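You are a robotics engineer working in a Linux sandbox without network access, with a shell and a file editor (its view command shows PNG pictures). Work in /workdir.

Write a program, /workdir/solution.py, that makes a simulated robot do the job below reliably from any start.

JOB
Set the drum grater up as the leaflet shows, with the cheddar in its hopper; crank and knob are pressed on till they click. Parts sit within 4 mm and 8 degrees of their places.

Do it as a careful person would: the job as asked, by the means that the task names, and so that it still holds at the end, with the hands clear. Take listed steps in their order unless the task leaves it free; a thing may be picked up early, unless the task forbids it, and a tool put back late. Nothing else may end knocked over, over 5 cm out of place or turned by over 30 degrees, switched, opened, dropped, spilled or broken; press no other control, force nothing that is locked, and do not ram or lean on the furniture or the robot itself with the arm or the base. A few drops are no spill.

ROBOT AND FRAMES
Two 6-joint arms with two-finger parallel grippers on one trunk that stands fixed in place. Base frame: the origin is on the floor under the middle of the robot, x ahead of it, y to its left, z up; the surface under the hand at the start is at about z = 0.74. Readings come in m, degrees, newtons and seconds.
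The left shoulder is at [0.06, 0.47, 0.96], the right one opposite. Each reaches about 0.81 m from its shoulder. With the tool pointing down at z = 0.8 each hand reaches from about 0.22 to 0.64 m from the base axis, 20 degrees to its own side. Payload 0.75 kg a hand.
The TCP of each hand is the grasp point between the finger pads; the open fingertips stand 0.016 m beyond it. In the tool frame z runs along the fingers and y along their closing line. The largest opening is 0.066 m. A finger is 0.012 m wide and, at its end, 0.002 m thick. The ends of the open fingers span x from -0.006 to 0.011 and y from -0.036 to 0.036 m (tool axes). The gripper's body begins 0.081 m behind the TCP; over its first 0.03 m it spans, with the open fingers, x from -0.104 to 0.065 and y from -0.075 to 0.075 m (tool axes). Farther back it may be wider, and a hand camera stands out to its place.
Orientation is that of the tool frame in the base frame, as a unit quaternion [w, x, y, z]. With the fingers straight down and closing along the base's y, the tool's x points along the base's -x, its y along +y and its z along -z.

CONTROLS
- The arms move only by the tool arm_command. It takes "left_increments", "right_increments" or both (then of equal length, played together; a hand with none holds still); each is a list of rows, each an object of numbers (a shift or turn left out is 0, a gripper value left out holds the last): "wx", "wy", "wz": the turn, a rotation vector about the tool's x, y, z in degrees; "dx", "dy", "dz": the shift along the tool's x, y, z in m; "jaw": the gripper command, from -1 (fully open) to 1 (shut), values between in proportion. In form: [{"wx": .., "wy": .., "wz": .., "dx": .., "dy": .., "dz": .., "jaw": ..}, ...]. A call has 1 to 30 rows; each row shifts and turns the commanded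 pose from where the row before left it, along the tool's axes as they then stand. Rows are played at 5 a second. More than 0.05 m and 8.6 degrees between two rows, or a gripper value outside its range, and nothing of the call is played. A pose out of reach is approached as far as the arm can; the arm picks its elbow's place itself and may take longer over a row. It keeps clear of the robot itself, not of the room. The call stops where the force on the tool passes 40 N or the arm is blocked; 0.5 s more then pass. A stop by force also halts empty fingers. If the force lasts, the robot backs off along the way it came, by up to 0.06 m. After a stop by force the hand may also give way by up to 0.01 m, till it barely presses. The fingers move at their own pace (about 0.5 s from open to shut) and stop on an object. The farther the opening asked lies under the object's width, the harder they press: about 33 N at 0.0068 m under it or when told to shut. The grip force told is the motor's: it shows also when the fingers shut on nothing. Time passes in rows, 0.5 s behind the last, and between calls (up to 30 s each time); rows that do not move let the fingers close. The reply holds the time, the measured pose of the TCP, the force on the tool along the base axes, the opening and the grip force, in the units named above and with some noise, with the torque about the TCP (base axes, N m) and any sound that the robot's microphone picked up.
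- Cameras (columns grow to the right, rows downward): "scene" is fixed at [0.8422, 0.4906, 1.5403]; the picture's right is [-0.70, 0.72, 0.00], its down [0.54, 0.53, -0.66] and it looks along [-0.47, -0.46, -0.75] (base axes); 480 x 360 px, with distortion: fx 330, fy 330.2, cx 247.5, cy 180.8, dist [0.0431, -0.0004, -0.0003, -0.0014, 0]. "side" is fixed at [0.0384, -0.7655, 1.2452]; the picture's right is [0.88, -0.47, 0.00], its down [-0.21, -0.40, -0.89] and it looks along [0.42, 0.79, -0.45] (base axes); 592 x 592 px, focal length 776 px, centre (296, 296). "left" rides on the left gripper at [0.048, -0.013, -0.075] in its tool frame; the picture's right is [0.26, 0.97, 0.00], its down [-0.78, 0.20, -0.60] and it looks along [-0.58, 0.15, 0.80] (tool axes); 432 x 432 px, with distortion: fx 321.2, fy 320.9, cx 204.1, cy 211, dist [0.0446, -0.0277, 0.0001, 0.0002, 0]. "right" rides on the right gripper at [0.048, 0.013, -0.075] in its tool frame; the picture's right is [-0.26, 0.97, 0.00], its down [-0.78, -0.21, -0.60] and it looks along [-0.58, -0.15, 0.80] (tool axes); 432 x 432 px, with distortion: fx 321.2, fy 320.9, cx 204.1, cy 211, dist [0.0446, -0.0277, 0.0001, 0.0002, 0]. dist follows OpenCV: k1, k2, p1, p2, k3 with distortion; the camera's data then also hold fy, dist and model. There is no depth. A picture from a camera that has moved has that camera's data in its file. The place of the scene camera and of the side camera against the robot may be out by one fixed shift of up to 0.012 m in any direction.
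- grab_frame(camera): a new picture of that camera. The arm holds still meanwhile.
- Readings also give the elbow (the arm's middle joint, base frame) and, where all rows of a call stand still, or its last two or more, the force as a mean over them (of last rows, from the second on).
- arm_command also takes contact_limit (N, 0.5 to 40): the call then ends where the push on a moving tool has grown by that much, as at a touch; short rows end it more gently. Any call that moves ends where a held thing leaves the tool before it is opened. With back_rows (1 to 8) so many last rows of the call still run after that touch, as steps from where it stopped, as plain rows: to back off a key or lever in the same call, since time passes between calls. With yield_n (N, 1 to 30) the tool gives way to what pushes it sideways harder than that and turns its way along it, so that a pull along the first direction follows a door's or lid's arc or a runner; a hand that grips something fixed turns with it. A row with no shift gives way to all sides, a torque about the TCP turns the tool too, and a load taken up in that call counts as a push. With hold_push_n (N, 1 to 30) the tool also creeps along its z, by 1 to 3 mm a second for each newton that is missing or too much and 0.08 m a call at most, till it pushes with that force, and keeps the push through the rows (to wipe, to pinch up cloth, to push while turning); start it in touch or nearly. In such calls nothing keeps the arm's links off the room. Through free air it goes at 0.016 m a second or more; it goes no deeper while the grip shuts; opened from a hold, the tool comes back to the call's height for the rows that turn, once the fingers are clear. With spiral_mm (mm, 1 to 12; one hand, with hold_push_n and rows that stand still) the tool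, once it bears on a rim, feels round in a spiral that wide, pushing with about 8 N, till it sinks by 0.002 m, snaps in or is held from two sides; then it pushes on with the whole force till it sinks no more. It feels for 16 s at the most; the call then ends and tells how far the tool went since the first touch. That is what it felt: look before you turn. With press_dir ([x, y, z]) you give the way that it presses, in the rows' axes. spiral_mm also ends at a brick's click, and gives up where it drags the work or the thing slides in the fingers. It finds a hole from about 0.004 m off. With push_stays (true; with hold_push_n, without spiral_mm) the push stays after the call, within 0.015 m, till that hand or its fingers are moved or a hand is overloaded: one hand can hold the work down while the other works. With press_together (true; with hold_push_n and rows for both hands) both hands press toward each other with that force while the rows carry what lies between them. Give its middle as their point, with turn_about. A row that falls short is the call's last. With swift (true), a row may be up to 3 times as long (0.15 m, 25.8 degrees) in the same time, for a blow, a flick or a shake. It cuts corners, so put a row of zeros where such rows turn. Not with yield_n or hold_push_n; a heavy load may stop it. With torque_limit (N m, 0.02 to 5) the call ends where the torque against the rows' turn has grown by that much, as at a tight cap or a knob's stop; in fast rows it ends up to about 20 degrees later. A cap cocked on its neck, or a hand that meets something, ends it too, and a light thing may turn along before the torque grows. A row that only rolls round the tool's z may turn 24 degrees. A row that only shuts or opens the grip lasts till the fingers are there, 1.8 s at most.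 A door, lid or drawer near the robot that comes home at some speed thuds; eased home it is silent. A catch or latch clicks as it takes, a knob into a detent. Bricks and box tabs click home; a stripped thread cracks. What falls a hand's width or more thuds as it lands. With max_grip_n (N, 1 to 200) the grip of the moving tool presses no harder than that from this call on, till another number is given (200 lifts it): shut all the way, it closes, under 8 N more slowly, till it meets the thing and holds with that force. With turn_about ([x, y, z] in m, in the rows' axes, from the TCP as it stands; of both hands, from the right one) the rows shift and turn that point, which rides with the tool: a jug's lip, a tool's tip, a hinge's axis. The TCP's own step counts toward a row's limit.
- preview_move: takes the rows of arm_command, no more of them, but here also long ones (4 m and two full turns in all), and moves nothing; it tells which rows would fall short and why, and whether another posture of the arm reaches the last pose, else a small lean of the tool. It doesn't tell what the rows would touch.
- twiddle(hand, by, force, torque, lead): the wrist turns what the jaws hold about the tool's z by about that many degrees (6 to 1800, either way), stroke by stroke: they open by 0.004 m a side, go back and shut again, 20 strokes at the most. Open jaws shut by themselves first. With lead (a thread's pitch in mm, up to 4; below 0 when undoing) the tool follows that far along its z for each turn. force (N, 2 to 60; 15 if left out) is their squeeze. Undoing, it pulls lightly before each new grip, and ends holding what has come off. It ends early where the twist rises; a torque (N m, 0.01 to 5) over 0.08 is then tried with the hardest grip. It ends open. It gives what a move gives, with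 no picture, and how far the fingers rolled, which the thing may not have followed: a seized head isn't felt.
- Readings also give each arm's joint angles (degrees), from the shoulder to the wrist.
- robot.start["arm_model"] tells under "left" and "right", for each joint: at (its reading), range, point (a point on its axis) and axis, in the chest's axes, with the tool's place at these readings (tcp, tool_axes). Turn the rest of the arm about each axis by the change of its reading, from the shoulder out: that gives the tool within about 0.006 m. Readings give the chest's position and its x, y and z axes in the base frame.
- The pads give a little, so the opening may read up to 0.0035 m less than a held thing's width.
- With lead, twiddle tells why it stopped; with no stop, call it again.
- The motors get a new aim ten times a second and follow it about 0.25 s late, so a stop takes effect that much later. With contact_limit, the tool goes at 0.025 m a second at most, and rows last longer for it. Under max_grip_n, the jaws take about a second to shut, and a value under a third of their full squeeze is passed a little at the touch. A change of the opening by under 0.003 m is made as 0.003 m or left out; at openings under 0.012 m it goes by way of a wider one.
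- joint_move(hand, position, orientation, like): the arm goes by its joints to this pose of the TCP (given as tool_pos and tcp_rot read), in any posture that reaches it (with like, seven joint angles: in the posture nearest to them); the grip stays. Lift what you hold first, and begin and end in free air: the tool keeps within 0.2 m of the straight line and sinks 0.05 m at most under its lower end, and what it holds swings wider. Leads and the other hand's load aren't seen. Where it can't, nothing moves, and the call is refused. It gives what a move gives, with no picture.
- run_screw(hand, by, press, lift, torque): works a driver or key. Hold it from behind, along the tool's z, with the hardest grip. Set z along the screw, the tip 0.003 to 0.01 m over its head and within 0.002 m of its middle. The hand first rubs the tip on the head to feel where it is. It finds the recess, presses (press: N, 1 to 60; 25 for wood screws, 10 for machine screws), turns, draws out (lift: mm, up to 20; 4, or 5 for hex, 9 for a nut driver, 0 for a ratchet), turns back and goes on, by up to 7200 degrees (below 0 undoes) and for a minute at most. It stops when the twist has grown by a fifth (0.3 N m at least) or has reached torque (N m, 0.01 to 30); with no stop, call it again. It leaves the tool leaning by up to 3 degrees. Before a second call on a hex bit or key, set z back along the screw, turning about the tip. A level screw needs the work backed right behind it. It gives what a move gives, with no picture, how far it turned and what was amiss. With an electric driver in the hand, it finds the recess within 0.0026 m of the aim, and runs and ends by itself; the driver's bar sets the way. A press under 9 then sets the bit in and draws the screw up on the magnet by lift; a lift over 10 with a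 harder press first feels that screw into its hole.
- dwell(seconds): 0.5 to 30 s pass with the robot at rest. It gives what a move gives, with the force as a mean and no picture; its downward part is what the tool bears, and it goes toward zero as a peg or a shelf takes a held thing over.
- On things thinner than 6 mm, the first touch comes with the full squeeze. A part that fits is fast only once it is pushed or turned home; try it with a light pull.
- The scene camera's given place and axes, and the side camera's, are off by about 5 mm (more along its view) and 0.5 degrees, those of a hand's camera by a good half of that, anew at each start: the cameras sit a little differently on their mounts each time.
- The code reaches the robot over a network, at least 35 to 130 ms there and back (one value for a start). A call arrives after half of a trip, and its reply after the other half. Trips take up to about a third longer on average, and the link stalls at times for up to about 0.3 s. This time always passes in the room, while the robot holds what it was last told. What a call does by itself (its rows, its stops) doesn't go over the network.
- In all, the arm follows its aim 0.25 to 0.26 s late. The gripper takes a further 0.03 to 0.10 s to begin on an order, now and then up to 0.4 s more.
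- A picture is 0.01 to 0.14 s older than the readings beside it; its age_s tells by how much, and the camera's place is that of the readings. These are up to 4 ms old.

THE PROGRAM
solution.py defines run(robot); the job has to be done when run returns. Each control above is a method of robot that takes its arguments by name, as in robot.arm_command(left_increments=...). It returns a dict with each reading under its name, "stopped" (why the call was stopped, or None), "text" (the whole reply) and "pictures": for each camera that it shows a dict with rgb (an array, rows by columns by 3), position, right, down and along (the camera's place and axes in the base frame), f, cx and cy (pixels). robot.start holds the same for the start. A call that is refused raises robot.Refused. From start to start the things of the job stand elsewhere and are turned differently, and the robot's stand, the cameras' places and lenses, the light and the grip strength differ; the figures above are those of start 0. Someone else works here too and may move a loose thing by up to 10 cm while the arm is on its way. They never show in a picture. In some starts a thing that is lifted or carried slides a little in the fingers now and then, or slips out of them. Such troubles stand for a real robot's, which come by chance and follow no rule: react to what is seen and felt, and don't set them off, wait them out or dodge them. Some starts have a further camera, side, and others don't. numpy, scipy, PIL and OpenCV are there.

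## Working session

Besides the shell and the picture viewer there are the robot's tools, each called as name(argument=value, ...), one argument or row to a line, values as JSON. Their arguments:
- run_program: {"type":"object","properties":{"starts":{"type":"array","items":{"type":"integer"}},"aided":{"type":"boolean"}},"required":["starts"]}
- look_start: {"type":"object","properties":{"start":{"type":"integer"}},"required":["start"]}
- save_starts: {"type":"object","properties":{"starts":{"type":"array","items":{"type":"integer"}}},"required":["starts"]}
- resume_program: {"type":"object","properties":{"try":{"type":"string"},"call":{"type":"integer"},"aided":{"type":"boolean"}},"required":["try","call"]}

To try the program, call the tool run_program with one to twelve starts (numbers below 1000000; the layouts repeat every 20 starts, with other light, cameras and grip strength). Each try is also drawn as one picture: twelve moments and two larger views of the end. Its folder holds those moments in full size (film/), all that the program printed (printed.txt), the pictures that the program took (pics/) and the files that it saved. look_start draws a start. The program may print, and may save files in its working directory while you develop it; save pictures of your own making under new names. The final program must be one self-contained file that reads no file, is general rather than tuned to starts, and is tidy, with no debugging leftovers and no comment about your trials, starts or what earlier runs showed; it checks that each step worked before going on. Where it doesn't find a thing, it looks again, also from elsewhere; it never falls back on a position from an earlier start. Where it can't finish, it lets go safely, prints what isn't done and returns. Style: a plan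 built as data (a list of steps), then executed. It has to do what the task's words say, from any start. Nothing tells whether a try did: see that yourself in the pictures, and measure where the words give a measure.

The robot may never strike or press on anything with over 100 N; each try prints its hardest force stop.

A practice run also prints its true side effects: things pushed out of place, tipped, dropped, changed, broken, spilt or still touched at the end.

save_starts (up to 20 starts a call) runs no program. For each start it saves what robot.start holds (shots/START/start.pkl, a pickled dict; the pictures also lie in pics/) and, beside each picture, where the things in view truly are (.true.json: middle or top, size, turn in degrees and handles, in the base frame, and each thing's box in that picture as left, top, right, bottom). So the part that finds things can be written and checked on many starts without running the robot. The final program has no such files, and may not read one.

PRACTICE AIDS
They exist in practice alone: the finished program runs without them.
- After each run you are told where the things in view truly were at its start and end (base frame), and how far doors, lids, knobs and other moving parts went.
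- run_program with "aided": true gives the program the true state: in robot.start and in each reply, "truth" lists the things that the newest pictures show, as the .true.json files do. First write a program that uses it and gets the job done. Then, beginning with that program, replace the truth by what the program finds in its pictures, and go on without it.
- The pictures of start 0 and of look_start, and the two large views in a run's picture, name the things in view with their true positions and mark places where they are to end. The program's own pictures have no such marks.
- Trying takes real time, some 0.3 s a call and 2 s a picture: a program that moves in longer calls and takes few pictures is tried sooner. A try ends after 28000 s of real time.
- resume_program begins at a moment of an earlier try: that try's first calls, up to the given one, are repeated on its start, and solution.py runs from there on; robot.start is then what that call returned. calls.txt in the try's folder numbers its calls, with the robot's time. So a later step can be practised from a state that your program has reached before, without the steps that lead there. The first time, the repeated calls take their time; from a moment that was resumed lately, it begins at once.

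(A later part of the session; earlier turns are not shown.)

```bash
cd /workdir && cat src/d_belief.py src/e_vision.py
```

```text
# ---------------------------------------------------------------- what is known

Stance = namedtuple('Stance', 'q gap play')


class Belief:
    """A Kalman filter over a tree of poses.

    A thing hangs on the room (parent None), on a hand or on another thing. Each arm brings the
    errors of its stand, its joints and its camera mount, and some play that is new in every posture.
    """

    def __init__(self):
        self.names, self.parent, self.value, self.cov = [], {}, {}, np.zeros((0, 0))
        self.stances, self.table = {}, np.array([[0.14, -0.9], [0.95, 0.9]])
        for side in SIDES:
            self.add((side, 'stand'), shift(*SHOULDER[side]), spread(4, 0.3))
            self.add((side, 'joints'), np.zeros(6), np.radians([0.5, 0.6, 0.8, 2, 2, 2]))
            self.add((side, 'mount'), MOUNT[side], spread((1.6, 1.6, 3.8), 0.25))

    def __contains__(self, name):
        return name in self.value

    @property
    def things(self):
        return [name for name in self.names if name in SHAPES]

    def over_table(self, points, margin=0.0):
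        return np.all((points[..., :2] > self.table[0] + margin) & (points[..., :2] < self.table[1] - margin), -1)

    def span(self, name):
        first = 6 * self.names.index(name)
        return slice(first, first + 6)

    def add(self, name, value, sigma, parent=None):
        self.drop(name)
        self.names.append(name)
        self.parent[name], self.value[name] = parent, value
        self.cov = np.pad(self.cov, (0, 6))
        self.cov[-6:, -6:] = np.diag(sigma ** 2)

    def drop(self, name):
        if name in self:
            self.cov = np.delete(np.delete(self.cov, self.span(name), 0), self.span(name), 1)
            self.names.remove(name)
            del self.value[name], self.parent[name]

    def locate(self, name, stances=None):
        """The true pose of a thing, tool or camera, and how it twists with the filter's state."""
        stances = stances or self.stances
        if name is None:
            return np.eye(4), np.zeros((6, len(self.cov)))
        if name in SIDES:
            q, _, play = stances[name]
            q = q + self.value[name, 'joints']
            stand, A = self.locate((name, 'stand'), stances)
            stand = stand @ shift(*-SHOULDER[name])
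            T = stand @ forward(name, q) @ self.value.get(play, np.eye(4))
            A[:, self.span((name, 'joints'))] = adjoint(stand) @ jacobian(name, q, np.zeros(3))
            if play in self:
                A[:, self.span(play)] = adjoint(T)
            return T, A
        T, A = self.locate(name[0] if name[1] == 'mount' else self.parent[name], stances)
        T = T @ self.value[name]
        A[:, self.span(name)] = adjoint(T)
        return T, A

    def pose(self, name, stances=None):
        return self.locate(name, stances)[0]

    def tool_at(self, side, q):
        """Where the tool truly is at these joint readings."""
        return self.value[side, 'stand'] @ shift(*-SHOULDER[side]) @ forward(side, q + self.value[side, 'joints'])

    def joints_for(self, side, T):
        """The joint readings at which the tool truly is at T."""
        return inverse(side, shift(*SHOULDER[side]) @ inv(self.value[side, 'stand']) @ T) - self.value[side, 'joints']

    def lineage(self, name):
        """A thing and all that it rides on."""
        return [name] + (self.lineage(self.parent[name]) if self.parent.get(name) else [])

    def carrier(self, name):
        """The hand that a thing rides with, or None."""
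        return next((side for side in SIDES if side in self.lineage(name)), None)

    def load(self, side):
        """The thing that a hand holds, or None."""
        return next((name for name in self.things if self.parent[name] == side), None)

    def relabel(self, name, twin):
        """Turns a part's frame by one of its symmetries."""
        change = np.eye(len(self.cov))
        change[self.span(name), self.span(name)] = adjoint(inv(twin))
        self.value[name], self.cov = self.value[name] @ twin, change @ self.cov @ change.T

    def hang(self, name, parent):
        """Hangs a thing on another parent where it is, with all that is known of it."""
        (T, A), (U, B) = self.locate(name), self.locate(parent)
        change = np.eye(len(self.cov))
        change[self.span(name)] = adjoint(inv(T)) @ (A - B)
        self.cov = change @ self.cov @ change.T
        self.parent[name], self.value[name] = parent, inv(U) @ T

    def loosen(self, name, sigma, where=None):
        """The thing may have moved by sigma along and about the axes of a frame (its own middle by default)."""
        A = adjoint(shift(*SHAPES[name].middle) if where is None else inv(self.pose(name)) @ where)
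        self.cov[self.span(name), self.span(name)] += A @ np.diag(sigma ** 2) @ A.T

    def tie(self, name, goal, where, sigma, against=None):
        """The thing is known to lie at the goal, to within sigma along and about the axes of a frame."""
        (T, A), (_, B) = self.locate(name), self.locate(against)
        rows = adjoint(inv(where)) @ (A - B) / sigma[:, None]
        miss = delta(inv(where) @ goal @ inv(T) @ where, np.eye(4)) / sigma
        self.sharpen(rows.T @ rows)
        self.correct(self.cov @ rows.T @ miss)

    def doubt(self, name, against, where, stances=None):
        """The covariance of one pose against another, in the axes of a frame."""
        A = adjoint(inv(where)) @ (self.locate(name, stances)[1] - self.locate(against, stances)[1])
        return A @ self.cov @ A.T

    def sharpen(self, information):
        cov = np.linalg.solve(np.eye(len(self.cov)) + self.cov @ information, self.cov)
        self.cov = (cov + cov.T) / 2

    def correct(self, step):
        for name, d in zip(self.names, step.reshape(-1, 6)):
            value = self.value[name]
            self.value[name] = value + d if value.ndim == 1 else value @ nudged(np.eye(4), d)

    def copy(self):
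        twin = Belief()
        twin.names, twin.parent, twin.value = list(self.names), dict(self.parent), dict(self.value)
        twin.cov, twin.stances, twin.table = self.cov.copy(), dict(self.stances), self.table
        return twin


# ---------------------------------------------------------------- pictures

# Typical colours of each paint, under a light in which the table shows as its first entry.
PALETTE = {
    TABLE: [(160, 140, 102), (138, 118, 83), (110, 88, 55)],
    WOOD: [(150, 107, 60), (175, 130, 77), (137, 99, 58), (135, 92, 48), (108, 76, 41), (75, 49, 21)],
    RED: [(133, 75, 58), (126, 54, 38), (121, 43, 28), (118, 37, 22), (107, 28, 13), (80, 22, 9), (57, 9, 3)],
    CREAM: [(178, 151, 101), (144, 117, 72), (102, 83, 50), (100, 76, 39), (91, 64, 27), (49, 35, 15)],
    ORANGE: [(198, 128, 42), (193, 128, 51), (160, 100, 30), (130, 77, 18), (104, 56, 7), (94, 53, 12)],
    BLUE: [(104, 103, 92), (78, 86, 84), (55, 70, 74), (36, 49, 54), (23, 31, 32), (55, 52, 42)],
    BLACK: [(74, 67, 54), (50, 43, 33), (36, 29, 20), (32, 21, 10), (22, 17, 10), (7, 5, 2)],
    STEEL: [(217, 207, 183), (131, 115, 85), (90, 69, 41), (77, 67, 49), (55, 46, 31), (30, 23, 13)],
    GLASS: [(132, 126, 102), (120, 111, 85), (102, 98, 77), (110, 96, 68), (112, 91, 59), (114, 89, 53)],
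    PAPER: [(180, 156, 115), (150, 128, 92), (126, 105, 73)],
}
TONE = np.array([[0, 5, 0], [22, -22, 0], [0, -18, 18]], np.float32)
CONTRAST = np.array([[1 / 3, 1 / 3, 1 / 3], [1.2, -1.2, 0], [0.5, 0.5, -1]], np.float32) * np.float32([1, 1.09, 1.33])
BINS, COARSE = 12, 3
MODEL_ERROR = np.diag(spread(0.2, 0.15) ** 2)


def tone(rgb):
    return np.log(np.asarray(rgb, np.float32) + 12) @ TONE.T


def unlikeness(tones, colours):
    """The squared distance from each tone to each of some colours."""
    colours = tone(colours)
    return (tones ** 2).sum(-1)[..., None] - 2 * tones @ colours.T + (colours ** 2).sum(1)


class View:
    """A hand camera's picture, with the postures of both arms at its time."""

    def __init__(self, side, picture, stances):
        self.side, self.camera, self.stances = side, (side, 'mount'), dict(stances)
        self.rgb = np.asarray(picture['rgb'])
        self.size = np.array(self.rgb.shape[1::-1])
        self.focal = np.array([picture['f'], picture.get('fy', picture['f'])])
        self.centre = np.array([picture['cx'], picture['cy']])
        self.lens = [float(k) for k in picture.get('dist', np.zeros(5))]
        self._ridges = {}

    def pixels(self, x, y, z):
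        k1, k2, p1, p2, k3 = self.lens
        z = np.maximum(z, 0.01)
        x, y = x / z, y / z
        r = np.minimum(x * x + y * y, 1.5)
        scale = 1 + r * (k1 + r * (k2 + r * k3)) + 2 * (p1 * y + p2 * x)
        (fx, fy), (cx, cy) = self.focal.tolist(), self.centre.tolist()
        return fx * (x * scale + p2 * r) + cx, fy * (y * scale + p1 * r) + cy

    def project(self, points):
        return np.column_stack(self.pixels(*points.T))

    def shows(self, uv, border=3):
        return np.all((uv > border) & (uv < self.size - 1 - border), axis=-1)

    def rays(self, uv):
        flat = cv2.undistortPoints(((uv - self.centre) / self.focal)[:, None], np.eye(3), np.array(self.lens))
        return unit(np.column_stack([flat[:, 0], np.ones(len(uv))]))

    @cached_property
    def grid(self):
        """The rays through a coarse grid of pixels."""
        u, v = np.meshgrid(*(np.arange(n // COARSE) * COARSE + (COARSE - 1) / 2 for n in self.size))
        return self.rays(np.column_stack([u.ravel(), v.ravel()]))

    @cached_property
    def slopes(self):
        """The colour gradients along the rows and the columns, in units of a faint edge."""
        image = cv2.GaussianBlur(self.rgb.astype(np.float32), (0, 0), 0.7) @ CONTRAST.T
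        du, dv = cv2.Scharr(image, -1, 1, 0) / 32, cv2.Scharr(image, -1, 0, 1) / 32
        grain = np.median(np.linalg.norm(du[::4, ::4], axis=2))
        faint = np.hypot(0.010 * (cv2.GaussianBlur(image[..., 0], (0, 0), 5) + 25), np.float32(grain))[..., None]
        return du / faint, dv / faint

    def ridges(self, width):
        """For each direction, how much nearer each pixel is to an edge than its surroundings are."""
        if not self._ridges:
            du, dv = self.slopes
            y, x = np.mgrid[-4:5, -4:5]
            ways = [(float(np.cos(a)), float(np.sin(a))) for a in np.arange(BINS) * np.pi / BINS]
            strengths = []
            for c, s in ways:
                kernel = np.exp(-(x * c + y * s) ** 2 / 0.6 - (y * c - x * s) ** 2 / 12)
                kernel[kernel < 0.1] = 0
                across = cv2.filter2D(cv2.addWeighted(du, c, dv, s, 0), -1, kernel / kernel.sum())
                strengths.append(cv2.transform(across * across, np.ones((1, 3))))
            strongest, thin = np.max(strengths, 0), []
            for (c, s), m in zip(ways, strengths):
                beside = [cv2.warpAffine(m, np.float32([[1, 0, d * c], [0, 1, d * s]]), m.shape[::-1]) for d in (1, -1)]
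                thin.append(((m >= np.maximum(*beside)) & (m > 0.7 * strongest)) * (120 * m / (m + 1)))
            self._ridges[0] = np.array(thin).astype(np.uint8)
        if width not in self._ridges:
            maps = []
            for grown in self._ridges[0]:
                near = grown
                for d in range(1, 2 * width + 1):
                    grown = cv2.dilate(grown, cv2.getStructuringElement(d % 2, (3, 3)))
                    near = np.maximum(near, cv2.convertScaleAbs(grown, alpha=np.exp(-d * d / 2 / width ** 2)))
                maps.append(near.astype(np.int8) - (cv2.blur(near, (16 * width + 9,) * 2) // 2).astype(np.int8))
            self._ridges[width] = np.array(maps)
        return self._ridges[width]

    def on_plane(self, camera, z, rays=None):
        """Where rays meet a level plane; those that do not meet it end far away."""
        rays = (self.grid if rays is None else rays) @ camera[:3, :3].T
        return camera[:3, 3] + rays * ((z - camera[2, 3]) / np.minimum(rays[:, 2:], -1e-3))

    def balance(self, camera, gain=None):
        """Takes the light's colour out, starting from a known gain if any, and rates each pixel for each paint."""
        small = cv2.resize(self.rgb.astype(np.float32), tuple(self.size // COARSE), interpolation=cv2.INTER_AREA)
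        small = small.reshape(-1, 3) + 1
        x, y, _ = self.on_plane(camera, TABLE_TOP).T
        sample = small[(x > 0.26) & (x < 0.6) & (np.abs(y) < 0.55) & (small[:, 1] > 55)][::5]
        usual = np.float32([PALETTE[TABLE][0], PALETTE[WOOD][0]])
        if gain is None:
            blueness = sample[:, 2] / sample[:, 0]
            low, high = np.percentile(np.r_[blueness, 1], (70, 90))
            gain = usual[0] / np.median(np.vstack([sample[(blueness > low) & (blueness < high)], usual[:1]]), 0)
        self.gain = np.float32(gain)
        for _ in range(4):
            misfit = unlikeness(tone(sample * self.gain), usual)
            weight = 1 / (1 + misfit.min(1) / 5) ** 2
            error = np.log(usual[misfit.argmin(1)] / (sample * gain))
            self.gain = np.float32(gain * np.exp(weight @ error / (weight.sum() + 100)))
        tones = tone(small * self.gain)
        self.misfit = np.array([np.minimum(unlikeness(tones, PALETTE[paint]).min(1), 40) for paint in sorted(PALETTE)])

    def solids(self, belief, without=()):
        """The things and fingers that may block the view, each with its pose in the camera's frame."""
        to_camera = inv(belief.pose(self.camera, self.stances))
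        solids = {name: (SHAPES[name], to_camera @ belief.pose(name, self.stances))
                  for name in belief.things if name not in without}
        for side, stance in self.stances.items():
            for k, T in enumerate(fingers(to_camera @ belief.pose(side, self.stances), stance.gap)):
                solids[side, k] = FINGER_HULL, T
        return solids

    def render(self, belief, without=()):
        """The depth and paint of what is known to show in each coarse pixel."""
        camera = belief.pose(self.camera, self.stances)
        ground = self.on_plane(camera, TABLE_TOP)
        depth = np.linalg.norm(ground - camera[:3, 3], axis=1)
        paint = np.where(belief.over_table(ground), TABLE, -1)
        for shape, T in self.solids(belief, without).values():
            distance, colour = shape.cast(inv(T)[:3, 3], self.grid @ T[:3, :3])
            nearer = (distance < depth) & (colour != GLASS) & (colour >= 0)
            depth[nearer], paint[nearer] = distance[nearer], colour[nearer]
        return (depth * self.grid[:, 2]).astype(np.float32), paint


class Trace:
    """A solid's visible edges in one view, each with the edges of the picture that it may be."""

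    def __init__(self, view, shape, T, blockers, width, index=None):
        index = shape.edges_from(inv(T)[:3, 3]) if index is None else index
        points = apply(T, shape.edge[index])
        uv = view.project(points)
        run = view.project(points + shape.along[index] @ T[:3, :3].T * shape.spacing) - uv
        length = np.linalg.norm(run, axis=1)
        keep = view.shows(uv) & (length > 0.3) & (points[:, 2] > 0.02)
        lifted = apply(T, shape.edge[index] + 0.3 * MM * shape.outward[index])
        for blocker, U in blockers:
            if blocker.paints[0] != GLASS and keep.any():
                keep[keep] = ~blocker.hides(inv(U)[:3, 3], apply(inv(U), lifted[keep]))
        self.width, self.weight, self.uv = width, np.minimum(length[keep], 10) / 15, uv[keep]
        self.pivot, self.own, self.match = apply(T, shape.middle), np.zeros(6), 0.0
        self.index = index[keep]  #DEV
        self.size = self.weight.sum() if keep.sum() > 4 else 0
        if self.size:
            points, normal = points[keep], unit(run[keep]) @ [[0, 1], [-1, 0]]
            pull = view.focal[0] / points[:, 2:] * np.c_[normal, -(normal * points[:, :2]).sum(1) / points[:, 2]]
            self.rows = np.hstack([pull, np.cross(points - self.pivot, pull)])
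            self._find_edges(view, normal, shape.line[index][keep])

    def _find_edges(self, view, normal, line):
        reach = int(2.5 * self.width + 3)
        steps = np.arange(-reach, reach + 1)
        at = (self.uv[:, None] + normal[:, None] * steps[:, None]).astype(np.float32)
        du, dv = (cv2.remap(slope, at, None, cv2.INTER_CUBIC) for slope in view.slopes)
        slope = du * normal[:, None, :1] + dv * normal[:, None, 1:]
        # Neighbours on one line are averaged, which quiets the grain.
        link = 0.7 * ((line[1:] == line[:-1]) & (np.linalg.norm(np.diff(self.uv, axis=0), axis=1) < 20))[:, None, None]
        total, count = slope.copy(), np.ones((len(slope), 1, 1))
        for here, there in ((np.s_[1:], np.s_[:-1]), (np.s_[:-1], np.s_[1:])):
            total[here] += link * slope[there]
            count[here] += link
        size = np.linalg.norm(total / count, axis=2)
        before, peak, after = size[:, :-2], size[:, 1:-1], size[:, 2:]
        place = steps[1:-1] + np.clip(0.5 * (after - before) / np.maximum(2 * peak - before - after, 1e-6), -1, 1)
        strength = ((peak > before) & (peak >= after)) * peak ** 2 / (peak ** 2 + 1.5)
        best = np.argsort(-strength, 1)[:, :4]
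        self.place, self.strength = np.take_along_axis(place, best, 1), np.take_along_axis(strength, best, 1)

    def equations(self, twist):
        """The normal equations for the solid's twist, the edges being assigned as they lie after this one."""
        miss = self.place - (self.rows @ (twist + self.own))[:, None]
        fit = self.strength * np.exp(-miss ** 2 / 2 / self.width ** 2)
        weight = self.weight / (fit.sum(1) + 0.1) / self.width ** 2
        H = self.rows.T @ (self.rows * (weight * fit.sum(1))[:, None])
        b = self.rows.T @ (weight * (fit * self.place).sum(1))
        soften = np.linalg.inv(np.eye(6) + H @ MODEL_ERROR)
        self.own, self.match = MODEL_ERROR @ soften @ (b - H @ twist), fit.max(1) @ self.weight / self.size
        return soften @ H, soften @ b


def traces_in(belief, view, names, width):
    """The traces of some things in a view; a hand's name stands for the outlines of its fingers."""
    solids, (camera, B) = view.solids(belief), belief.locate(view.camera, view.stances)
    for key, (shape, T) in solids.items():
        name, index = key if key in SHAPES else key[0], None
        x, y, z = np.abs(apply(T, shape.middle))
        if name not in names or name == OTHER[view.side] or max(x, y) > 0.72 * z + 1.25 * shape.radius:
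            continue
        if name in SIDES:
            shape, eye = FINGER, inv(T)[:3, 3]
            behind = 2 * (shape.edge + 0.1 * MM * shape.outward) - eye
            index = np.flatnonzero(~shape.hides(eye, behind) & (shape.edge[:, 2] > -19.9 * MM))
        trace = Trace(view, shape, T, [solid for other, solid in solids.items() if other != key], width, index)
        if trace.size:
            trace.name, trace.view = name, view
            trace.strength **= 20 if name in SIDES else 1
            trace.chain = adjoint(inv(camera @ shift(*trace.pivot))) @ (belief.locate(name, view.stances)[1] - B)
            yield trace


def refine(belief, views, names, widths=(2.5, 1.5, 1), learn=True):
    """Fits the edges of some things to the views; returns how well each matches and how much of it shows."""
    total = np.zeros(len(belief.cov))
    for width in widths:
        traces = [trace for view in views for trace in traces_in(belief, view, names, width)]
        step = np.zeros(len(total))
        for _ in range(6):
            information, pull = np.zeros_like(belief.cov), np.zeros(len(total))
            for trace in traces:
                H, b = trace.equations(trace.chain @ step)
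                information += trace.chain.T @ (H @ trace.chain)
                pull += trace.chain.T @ b
            step = np.linalg.solve(np.eye(len(total)) + belief.cov @ information,
                                   belief.cov @ (pull + information @ total)) - total
        belief.correct(step)
        total += step
    if learn:
        belief.sharpen(information)
    sizes = {name: sum(t.size for t in traces if t.name == name) for name in names}
    return {name: (sum(t.match * t.size for t in traces if t.name == name) / max(size, 1e-9), size)
            for name, size in sizes.items()}
```

```bash
cd /workdir && cat src/f_find.py src/g_rig.py
```

```text
# ---------------------------------------------------------------- finding things

RANDOM = np.random.default_rng(0)
TABLE_GRID = np.mgrid[0.14:0.76:0.006, -0.8:0.86:0.006].transpose(1, 2, 0)
TABLE_AREA = TABLE_GRID.reshape(-1, 2)
SLABS = {'base': (RED, 0.090, 0.056, 0.025), 'left board': (WOOD, 0.135, 0.115, 0.012),
         'right board': (WOOD, 0.135, 0.115, 0.012)}


def beyond_slab(name, T, points):
    """How far each point lies outside the outline of a board or the base, seen from above."""
    _, a, b, radius = SLABS[name]
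    d = np.abs((points[..., :2] - T[:2, 3]) @ T[:2, :2]) - (a - radius, b - radius)
    return np.linalg.norm(np.maximum(d, 0), axis=-1) + np.minimum(d.max(-1), 0) - radius


def floor_under(belief, points):
    floor = np.full(points.shape[:-1], TABLE_TOP)
    for name in SLABS:
        if name in belief:
            floor[beyond_slab(name, belief.pose(name), points) < 0] = BOARD_TOP
    return floor


def on_table(x, y, yaw):
    return pose(hinge(2, yaw), (x, y, TABLE_TOP))


def find_slabs(belief, views):
    """Finds the boards and the base by their colours, and from their outlines the wrists' main errors."""
    votes, seen, rims = np.zeros((len(PALETTE), len(TABLE_AREA))), np.full(len(TABLE_AREA), 1.0), []
    for view in views:
        camera = belief.pose(view.camera, view.stances)
        kinds = np.array([TABLE, WOOD, RED, BLUE, BLACK])
        depth, paint = view.render(belief, SHAPES)
        likeliest = np.where(view.misfit[kinds].min(0) < 12, kinds[view.misfit[kinds].argmin(0)], BLACK)
        paint = np.where((paint == TABLE) & (depth < 0.8), likeliest, -1).reshape(view.size[::-1] // COARSE)
        uv = view.project(apply(inv(camera), np.c_[TABLE_AREA, np.full(len(seen), BOARD_TOP)]))
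        index = np.flatnonzero(view.shows(uv))
        found = paint[tuple((uv[index] / COARSE).astype(int).T[::-1])]
        votes[found[found >= 0], index[found >= 0]] += 1
        seen[index[found >= 0]] += 1
        table = cv2.dilate(cv2.erode(np.uint8(paint == TABLE), np.ones((3, 3))), np.ones((7, 7)))
        for colour in (WOOD, RED):
            area = cv2.morphologyEx(np.uint8(paint == colour), cv2.MORPH_OPEN, np.ones((4, 4)))
            rims.append((view, colour, view.grid[((area > cv2.erode(area, np.ones((3, 3)))) & (table > 0)).ravel()]))
    guesses = []
    for name, (colour, *_) in SLABS.items():
        way = {'left board': 1, 'right board': -1}.get(name, 0)
        share = (votes[colour] / seen * (way * (TABLE_AREA[:, 1] - 0.05) >= 0)).reshape(TABLE_GRID.shape[:2])
        patch, yaws = TABLE_GRID[:61, :61] - TABLE_GRID[30, 30], np.radians(np.arange(-180, 0, 6))
        stamps = [beyond_slab(name, on_table(0, 0, yaw), patch) < 0 for yaw in yaws]
        cover = np.array([cv2.filter2D(share, -1, stamp / stamp.sum(), borderType=0).ravel() for stamp in stamps])
        if cover.max() < 0.2:
            raise Trouble(f'the {name} is not in sight')
        yaw, cell = np.unravel_index(cover.argmax(), cover.shape)
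        guesses += [*TABLE_AREA[cell], yaws[yaw]]

    def misses(x, scale):
        for side, offsets in zip(SIDES, x[9:].reshape(2, 3)):
            belief.value[side, 'joints'] = np.r_[0, 0, 0, offsets]
        out = [x[9:] / (2 * DEG)]
        for view, colour, rays in rims:
            points = view.on_plane(belief.pose(view.camera, view.stances), TABLE_TOP + 6 * MM, rays)
            gaps = np.array([beyond_slab(name, on_table(*place), points)
                             for name, place in zip(SLABS, x[:9].reshape(3, 3)) if SLABS[name][0] == colour])
            gap = np.take_along_axis(gaps, np.abs(gaps).argmin(0)[None], 0)[0]
            out.append(gap / np.hypot(gap, scale))
        return np.concatenate(out)

    def fit(x):
        room = np.r_[[0.05, 0.05, 0.5] * 3, [0.15] * 6]
        bounds = (x - room, x + room)
        for scale in (0.02, 0.008):
            result = least_squares(misses, x, args=(scale,), bounds=bounds, x_scale=room, max_nfev=10)
            x = result.x
        return result

    best = fit(np.r_[guesses, np.zeros(6)])
    for k in (5, 8):
        best = min(best, fit(best.x + np.pi / 2 * np.eye(15)[k]), key=lambda result: result.cost)
    misses(best.x, 0.01)
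    for name, place in zip(SLABS, best.x[:9].reshape(3, 3)):
        belief.add(name, on_table(*place), spread((15, 15, 0.1), (0.02, 0.02, 4)))
    refine(belief, views, SLABS, (8, 5, 3, 2), learn=False)
    choose(belief, views, 'base', [belief.pose('base') @ pose(rot(2, a)) for a in (0, 180)],
           spread((5, 5, 0.1), (0.02, 0.02, 2)))


def find_table(belief, views):
    """Narrows the table's outline to where its colour shows."""
    votes, points = np.zeros(len(TABLE_AREA)), np.c_[TABLE_AREA, np.full(len(TABLE_AREA), TABLE_TOP)]
    for view in views:
        uv = view.project(apply(inv(belief.pose(view.camera, view.stances)), points))
        index = np.flatnonzero(view.shows(uv))
        cell = (uv[index] // COARSE).astype(int) @ (1, view.size[0] // COARSE)
        bright = view.rgb[uv[index, 1].astype(int), uv[index, 0].astype(int), 2] * view.gain[2] > 65
        votes[index] += (view.render(belief)[1][cell] == TABLE) * ((bright & (view.misfit[TABLE, cell] < 8)) - 0.5)
    votes = votes.reshape(TABLE_GRID.shape[:2])
    near = votes[:, 70:-70].sum(1).cumsum().argmin()
    across = votes[near:].sum(0).cumsum()
    belief.table = np.array([TABLE_GRID[near, across.argmin()] + 0.012, (0.9, TABLE_GRID[0, across.argmax(), 1] - 0.012)])


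def choose(belief, views, name, poses, sigma, parent=None, bonuses=None):
    """Fits a thing from each of some poses and takes the one that matches best; returns that match."""
    trials = []
    for T in poses:
        trial = belief.copy()
        trial.cov *= 1e-4
        trial.add(name, inv(trial.pose(parent)) @ T, np.zeros(6), parent)
        trial.loosen(name, sigma)
        trials.append((refine(trial, views, [name], (2, 1))[name][0], trial.value[name]))
    match, value = trials[np.argmax(np.array([t[0] for t in trials]) + (0 if bonuses is None else bonuses))]
    belief.add(name, value, np.zeros(6), parent)
    belief.loosen(name, sigma)
    if len(poses) > 1: say('  choose', name, np.array([t[0] for t in trials]))  #DEV
    return match


class Search:
    """Rates many poses of one thing at a time against some views, by edges and colours."""

    def __init__(self, belief, views, name):
        self.belief, self.name, self.shape, self.scenes = belief, name, SHAPES[name], []
        for view in views:
            depth, paint = view.render(belief, [name])
            behind = np.where(paint >= 0, view.misfit[paint, np.arange(len(paint))], 2)
            evidence = np.tanh((np.minimum(behind, 10) - view.misfit) / 4).astype(np.float32)
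            paint, ring = paint.reshape(view.size[::-1] // COARSE), np.ones((3, 3))
            plain = sum(cv2.erode(np.uint8(paint == colour), ring) for colour in (TABLE, WOOD)).ravel()
            self.scenes.append((view, inv(belief.pose(view.camera, view.stances)), depth, evidence, plain))

    def rate(self, poses, width):
        """Each pose's mean score, from about -1 to 1, over what shows of it."""
        shape, total, shown = self.shape, np.zeros(len(poses)), np.full(len(poses), 0.25)
        for view, to_camera, depth, evidence, plain in self.scenes:
            T = (to_camera @ poses).astype(np.float32)
            centre = T[:, :3, :3] @ shape.middle.astype(np.float32) + T[:, :3, 3]
            index = np.flatnonzero(view.shows(view.project(centre), -60) & (centre[:, 2] < 0.55 + shape.radius))
            R, t = T[index, :3, :3], T[index, :3, 3:]
            aspect = (np.einsum('nij,ni->nj', R, centre[index]) @ ASPECTS.T).argmin(1)
            edges, skins = shape.aspects

            def place(points):
                points = R @ points.astype(np.float32).transpose(0, 2, 1)[aspect] + t
                return (*view.pixels(*points.transpose(1, 0, 2)), points[:, 2])

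            def look_up(u, v, z):
                i, j = (np.clip(w + 0.5, 0, n - 1).astype(int) for w, n in zip((u, v), view.size.tolist()))
                cell = j // COARSE * (view.size[0] // COARSE) + i // COARSE
                return i, j, cell, (np.abs(i - u) < 1) & (np.abs(j - v) < 1) & (z < depth[cell] + 4 * MM)

            u, v, z = place(shape.edge[edges])
            u2, v2, _ = place(shape.edge[edges] + MM * shape.along[edges])
            way = np.round(np.arctan2(u2 - u, v - v2) * (BINS / np.pi)).astype(int) % BINS
            i, j, cell, seen = look_up(u, v, z)
            seen = seen * (0.4 + 0.6 * plain[cell])
            score, share = (seen * view.ridges(width)[way, j, i]).mean(1) / 120, seen.mean(1)
            _, _, cell, seen = look_up(*place(shape.skin[skins]))
            score += 0.4 * share * (seen * evidence[shape.skin_paint[skins][aspect], cell]).sum(1) / (seen.sum(1) + 2)
            weight = 0.4 / np.maximum(centre[index, 2], 0.12)
            total[index] += weight * score
            shown[index] += weight * share
        return total / shown

    def settled(self, R, xy):
        """Poses of the thing turned by R, its middle over xy, lowered till it touches what is under it."""
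        hull = np.vstack([self.shape.corners[::1 + len(self.shape.corners) // 80],
                          self.shape.edge[::1 + len(self.shape.edge) // 60]]) - self.shape.middle
        points = hull @ R.transpose(0, 2, 1)
        points[..., :2] += xy[:, None]
        floor = floor_under(self.belief, points)
        return stacked(R, np.c_[xy, (floor - points[..., 2]).max(1)] - R @ self.shape.middle)

    def spots(self, area, count):
        """The places in an area where colours and unexplained edges speak most for the thing."""
        total, shown = np.zeros(len(area)), np.full(len(area), 0.5)
        points = np.c_[area, floor_under(self.belief, area) + 0.5 * self.shape.radius]
        paints, counts = np.unique(self.shape.skin_paint, return_counts=True)
        for view, to_camera, depth, evidence, plain in self.scenes:
            columns, rows = view.size // COARSE
            busy = cv2.resize(view.ridges(3).max(0).astype(np.float32) / 120, (columns, rows)).ravel() * plain
            image = busy + 0.7 * counts / counts.sum() @ evidence[paints]
            image = cv2.GaussianBlur(np.maximum(image, 0).reshape(rows, columns), (0, 0), 3)
            local = apply(to_camera, points)
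            uv = view.project(local)
            index = np.flatnonzero(view.shows(uv) & (local[:, 2] < 0.65))
            cell = (uv[index] // COARSE).astype(int) @ (1, columns)
            seen = local[index, 2] < depth[cell] + 0.01
            total[index] += seen * np.sqrt(image.ravel()[cell])
            shown[index] += seen
        promise = total / shown
        self.promise = promise.copy()  #DEV
        for _ in range(count):
            if promise.max() > 0.65 * np.max(total / shown):
                spot = area[promise.argmax()]
                promise[np.linalg.norm(area - spot, axis=1) < 0.025] = 0
                yield spot

    def resting(self, spot):
        """The best pose, with its score, for each way in which the thing may rest or lean near a spot."""
        for rest, lean in product(RESTS[self.name], (0, 0.25)):
            def poses(x):
                R = Rotation.from_rotvec(x[:, 3:] @ np.eye(3)[:2]) * Rotation.from_rotvec(x[:, 2:3] * Z)
                return self.settled(R.as_matrix() @ rest, x[:, :2])

            x = RANDOM.normal(size=(1000, 5)) * (8 * MM, 8 * MM, 9, lean, lean) + (*spot, 0, 0, 0)
            stride = np.array([4 * MM, 4 * MM, 8 * MM / self.shape.radius, lean / 2, lean / 2])
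            for keep, width in ((20, 3), (12, 3), (8, 3), (4, 3), (3, 1), (2, 1)):
                x = x[np.argsort(-self.rate(poses(x), width))[:keep]]
                x = np.vstack([x, np.repeat(x, 240 // keep, 0) + RANDOM.normal(size=(240, 5)) * stride])
                stride *= 0.7
            scores = self.rate(poses(x), 1)
            yield scores.max() - 0.1 * lean, poses(x)[scores.argmax()]

    def near(self, T, cov):
        """The best pose within a covariance (of twists at the thing's middle) round T, with its score."""
        values, axes = np.linalg.eigh(cov)
        root, centre = adjoint(pose(T[:3, :3])) @ axes * np.sqrt(np.maximum(values, 0)), middle(self.name, T)

        def poses(x):
            d = x @ root.T
            R = Rotation.from_rotvec(d[:, 3:]).as_matrix() @ T[:3, :3]
            return stacked(R, centre + d[:, :3] - R @ self.shape.middle)

        x, stride = RANDOM.normal(size=(2500, 6)) * RANDOM.uniform(0, 1.5, (2500, 1)), 0.4
        for keep, width in ((40, 3), (20, 3), (10, 3), (5, 1), (2, 1), (1, 1)):
            scores = self.rate(poses(x), width) - 0.004 * (x ** 2).sum(1)
            x = x[np.argsort(-scores)[:keep]]
            x = np.vstack([x, np.repeat(x, 600 // keep, 0) + RANDOM.normal(size=(600, 6)) * stride])
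            stride *= 0.6
        return scores.max(), poses(x[:1])[0]


def find_leaflet(belief, views):
    """Finds the leaflet, which faces the robot from behind the work."""
    search = Search(belief, views, 'leaflet')
    x, y, yaw = np.mgrid[0.56:0.82:0.01, -0.3:0.4:0.015, -0.36:0.37:0.06].reshape(3, -1)
    poses = stacked(Rotation.from_rotvec(yaw[:, None] * Z).as_matrix(), np.c_[x, y, np.full(len(x), TABLE_TOP)])
    sigma = spread((8, 8, 0.1), (0.02, 0.02, 2))
    found = [search.near(T, np.diag(sigma ** 2)) for T in poses[np.argsort(-search.rate(poses, 3))[:8]]]
    choose(belief, views, 'leaflet', [max(found, key=lambda pair: pair[0])[1]], sigma)


def find_part(belief, views, name, area=TABLE_AREA):
    """Looks for a loose thing in an area and enters its best pose; returns its score."""
    belief.drop(name)
    search = Search(belief, views, name)
    found = []
    for spot in search.spots(area[belief.over_table(area, 0.01)], 6):
        found = sorted([*found, *search.resting(spot)], key=lambda pair: -pair[0])
        if found[0][0] > 0.62:
            break
    if not found:
        return 0
    found = sorted([*found, *search.resting(middle(name, found[0][1])[:2])], key=lambda pair: -pair[0])
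    say('  found', name, np.array([f[0] for f in found[:4]]))  #DEV
    poses = []
    for score, T in found[:5]:
        if score > found[0][0] - 0.1:
            flips = [] if name in ('bowl', 'cheddar') else [rot(2 if name == 'barrel' else 0, 180)]
            poses += [T] + [T @ about(SHAPES[name].middle, R) for R in flips]
    choose(belief, views, name, poses, spread(3, 4), bonuses=0.5 * search.rate(np.array(poses), 3))
    return search.rate(belief.pose(name)[None], 1)[0]


def ground(belief, name):
    """Ties a thing to the level surface under it, if it is seen to rest flat on it."""
    T, shape = belief.pose(name), SHAPES[name]
    up = max((rest[2] @ twin[:3, :3] for rest in RESTS[name] for twin in twins(name, 1)), key=lambda v: v @ T[2, :3])
    centre = middle(name, T)
    level = about(centre, cv2.Rodrigues(np.cross(T[:3, :3] @ up, Z))[0]) @ T
    level[2, 3] += floor_under(belief, centre[None])[0] - apply(level, shape.corners)[:, 2].min()
    if abs(middle(name, level)[2] - centre[2]) < 2.5 * MM and apart(level, T)[1] < 4:
        exact = abs(up[2]) > 0.99 or name in ('cheddar', 'post', 'hopper')
        belief.tie(name, level, shift(*centre), spread((99, 99, 0.2), (0.2, 0.2, 99)) * (1 if exact else 3))


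# ---------------------------------------------------------------- moving

OPEN = 0.066
STIFFNESS = np.array([200, 350, 300, 100, 150, 50])
STICTION = np.radians([0.25, 0.22, 0.05, 0.1, 0, 0.05])
SCATTER = np.radians([0.11, 0.17, 0.2, 0.17, 0.17, 0.2])


def lead(side, q, heading):
    """How far the command has to run ahead of joints that head one way, against weight and friction."""
    tool, axes, origins = linkage(side, q)
    weight = -np.cross(axes, origins[3] + 0.1 * tool[:3, 2] - origins)[:, 2]
    friction = np.array([0.16, 0.32 + 1.66 * abs(weight[1]), 0.46, 0.16, 0.28, 0.19])
    return np.radians(heading * friction - weight * np.array([0, 2.4, 1.8, 4, 2, 0]))


class Arm:
    """One arm's latest readings, and the joint angles that it was last told."""

    def __init__(self, side, reading):
        self.side, self.gain, self.anchor = side, None, np.full(6, 9.0)
        self.read(reading)
        self.forget()

    def forget(self):
        """The robot has set the command itself; it is learnt anew from where the joints come to rest."""
        self.told, self.lessons = self.q + 0.5 * lead(self.side, self.q, 0), np.zeros(6)

    def read(self, reading):
        """The joints read coarsely, so they are sharpened with the tool's pose."""
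        q = np.radians(reading[self.side + '_joint angles'])[[0, 1, 3, 4, 5, 6]]
        tool = pose(Rotation.from_quat(np.roll(reading[self.side + '_tcp_rot'], -1)).as_matrix(),
                    reading[self.side + '_tool_pos'])
        sigma = spread(0.2, 0.08)
        J = jacobian(self.side, q, tool[:3, 3]) / sigma[:, None]
        miss = delta(tool, forward(self.side, q)) / sigma
        self.q = q + np.linalg.solve(J.T @ J + np.eye(6) / (0.04 * DEG) ** 2, J.T @ miss)
        self.gap, self.force = reading[self.side + '_finger_gap'], np.array(reading[self.side + '_wrist_force'])

    def orders(self, path):
        """The commands that make the joints follow a path and wait at its end."""
        heading, orders = np.zeros(6), []
        for before, q in zip([self.q, *path], path):
            heading = np.clip(heading + (q - before) / (0.1 * DEG), -1, 1)
            orders.append(q + lead(self.side, q, heading) + (len(path) == 1) * heading * STICTION)
        return orders + orders[-1:] * 2

    def rows(self, orders):
        rows = []
        for q in orders:
            q = np.clip(q, LIMITS[:, 0] - 5 * DEG, LIMITS[:, 1] + 5 * DEG)
            count = int(max(np.array(apart(forward(self.side, self.told), forward(self.side, q))) / (0.045, 8))) + 1
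            poses = [forward(self.side, between) for between in np.linspace(self.told, q, count + 1)]
            for A, B in zip(poses, poses[1:]):
                step = delta(inv(A) @ B, np.eye(4)) / spread(1000, 1)
                rows.append(dict(zip(('dx', 'dy', 'dz', 'wx', 'wy', 'wz'), step.tolist())))
            self.told = q
        return rows


def paced(side, waypoints, speed):
    """One posture for each row along straight lines in the joints, easing in and out."""
    fine = np.vstack([np.linspace(a, b, 12) for a, b in zip(waypoints, waypoints[1:])])
    tools = [forward(side, q) for q in fine]
    steps = [max(*(np.array(apart(A, B)) / (speed / 5, 40 * speed)), np.abs(a - b).max() / (50 * speed * DEG))
             for A, B, a, b in zip(tools, tools[1:], fine, fine[1:])]
    along = np.r_[0, np.cumsum(steps)]
    count = int(along[-1]) + (3 if along[-1] > 1 else 1)
    pace = np.minimum(1, 0.4 * np.minimum(np.arange(count) + 1, count - np.arange(count)))
    return list(np.transpose([np.interp(pace.cumsum() / pace.sum() * along[-1], along, column) for column in fine.T]))


class Rig:
    """The robot, with what is believed of it and of the things before it."""

    def __init__(self, robot):
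        self.robot, self.belief, self.arms = robot, Belief(), {side: Arm(side, robot.start) for side in SIDES}
        self.plays, self.grasps, self.doubtful = 0, {}, set()
        self.pressing, self.clicked = None, set()
        self.note_stances()

    def note_stances(self):
        belief = self.belief
        for side, arm in self.arms.items():
            if np.abs(arm.q - arm.anchor).max() > 3 * DEG:
                self.plays, arm.anchor = self.plays + 1, arm.q
                belief.add(('play', self.plays), np.eye(4), spread(0.4, 0.12))
                belief.stances[side] = Stance(arm.q, arm.gap, ('play', self.plays))
            belief.stances[side] = Stance(arm.q, arm.gap, belief.stances[side].play)
        for name in set(belief.names) - {stance.play for stance in belief.stances.values()}:
            if name[0] == 'play' and name[1] < self.plays - 14:
                belief.drop(name)

    def send(self, orders, gaps=None, rest=0, **options):
        """Plays each arm's commands and some rows of rest; raises Trouble where the robot stops."""
        rows = {side: self.arms[side].rows(qs) for side, qs in orders.items()}
        count = max(map(len, rows.values())) + rest
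        for part in rows.values():
            part += [dict(dx=0.0) for _ in range(count - len(part))]
        for side, gap in (gaps or {}).items():
            rows[side][0]['jaw'] = float(np.clip(1 - 2 * gap / OPEN, -1, 1))
        for first in range(0, count, 30):
            increments = {side + '_increments': part[first:first + 30] for side, part in rows.items()}
            reply = self.robot.arm_command(**increments, **options)
            if re.search('heard:.*(snap|click)', reply['text']):
                self.clicked.add(self.pressing)
            for arm in self.arms.values():
                arm.read(reply)
            self.note_stances()
            dev_sent(self, orders, first + 30 >= count, reply, options)  #DEV
            if reply['stopped'] or 'out of reach' in reply['text']:
                for side in orders:
                    self.arms[side].forget()
                raise Trouble(f'the arm stopped: {reply["stopped"] or "out of reach"}')

    def follow(self, side, waypoints, speed=0.16, gap=None):
        """Goes through free air, ends with slack joints, and learns from how far they missed."""
        arm, goal = self.arms[side], waypoints[-1]
        moving = np.abs(goal - arm.q) > 0.1 * DEG
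        orders = arm.orders(paced(side, [arm.q, *waypoints], speed)) + [goal + lead(side, goal, 0)]
        self.send({side: orders}, None if gap is None else {side: gap})
        dev_log('follow', side, len(orders), goal, arm.q, moving, orders[-2] - orders[-1])  #DEV
        if apart(forward(side, goal), forward(side, arm.q))[0] > (0.015 if arm.lessons[1:3].all() else 0.03):
            self.relax(side)
            raise Trouble('the arm is held up')
        arm.lessons += moving
        arm.told = arm.told + moving * (arm.q - goal) / np.clip(arm.lessons, 1, 4)

    def relax(self, *sides):
        """Takes all push out of the arms."""
        slack = {side: self.arms[side].q + lead(side, self.arms[side].q, 0) for side in sides}
        self.send({side: np.linspace(self.arms[side].told, q, 4)[1:] for side, q in slack.items()})

    def line(self, side, goal):
        """Joint waypoints along which the tool goes straight to a goal."""
        here = self.belief.pose(side)
        play = inv(here) @ self.belief.tool_at(side, self.arms[side].q)
        path = self.belief.joints_for(side, np.array([nudged(here, delta(goal, here) * k / 4) @ play for k in (1, 2, 3, 4)]))
        if np.isnan(path).any():
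            raise Trouble('the way is out of reach')
        return list(path)

    def slide(self, side, goal, speed=0.06, gap=None):
        self.follow(side, self.line(side, goal), speed, gap)

    def steer(self, side, goal, where, sigma, tries=5):
        """Corrects the tool till it lies at the goal, to within sigma in the axes of a frame that rides with it."""
        arm, weigh = self.arms[side], adjoint(pose(where[:3, :3].T)) / sigma[:, None]
        for _ in range(tries):
            here = self.belief.pose(side) @ inv(goal) @ where
            miss, J = weigh @ delta(where, here), weigh @ jacobian(side, arm.q, here[:3, 3])
            say('   steer', miss * sigma / spread(1, 1))  #DEV
            if np.abs(miss).max() < 1:
                break

            def outcome(joints):
                """Joints stick and slip, so each one that is moved adds its scatter."""
                step = np.zeros(6)
                step[joints] = np.linalg.lstsq(J[:, joints], miss, rcond=None)[0]
                return np.sum((miss - J @ step) ** 2) + np.sum((J * joints * SCATTER) ** 2), step

            _, step = min((outcome(np.array(joints)) for joints in product((False, True), repeat=6) if any(joints)),
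                          key=lambda pair: pair[0])
            self.follow(side, [arm.q + step])

    def grip(self, side, gap, force=200):
        self.send({side: []}, {side: gap}, rest=3, max_grip_n=force)

    def look(self, side):
        view = View(side, self.robot.grab_frame(camera=side)['pictures'][side], self.belief.stances)
        view.balance(self.belief.pose(view.camera), self.arms[side].gain)
        return view
```

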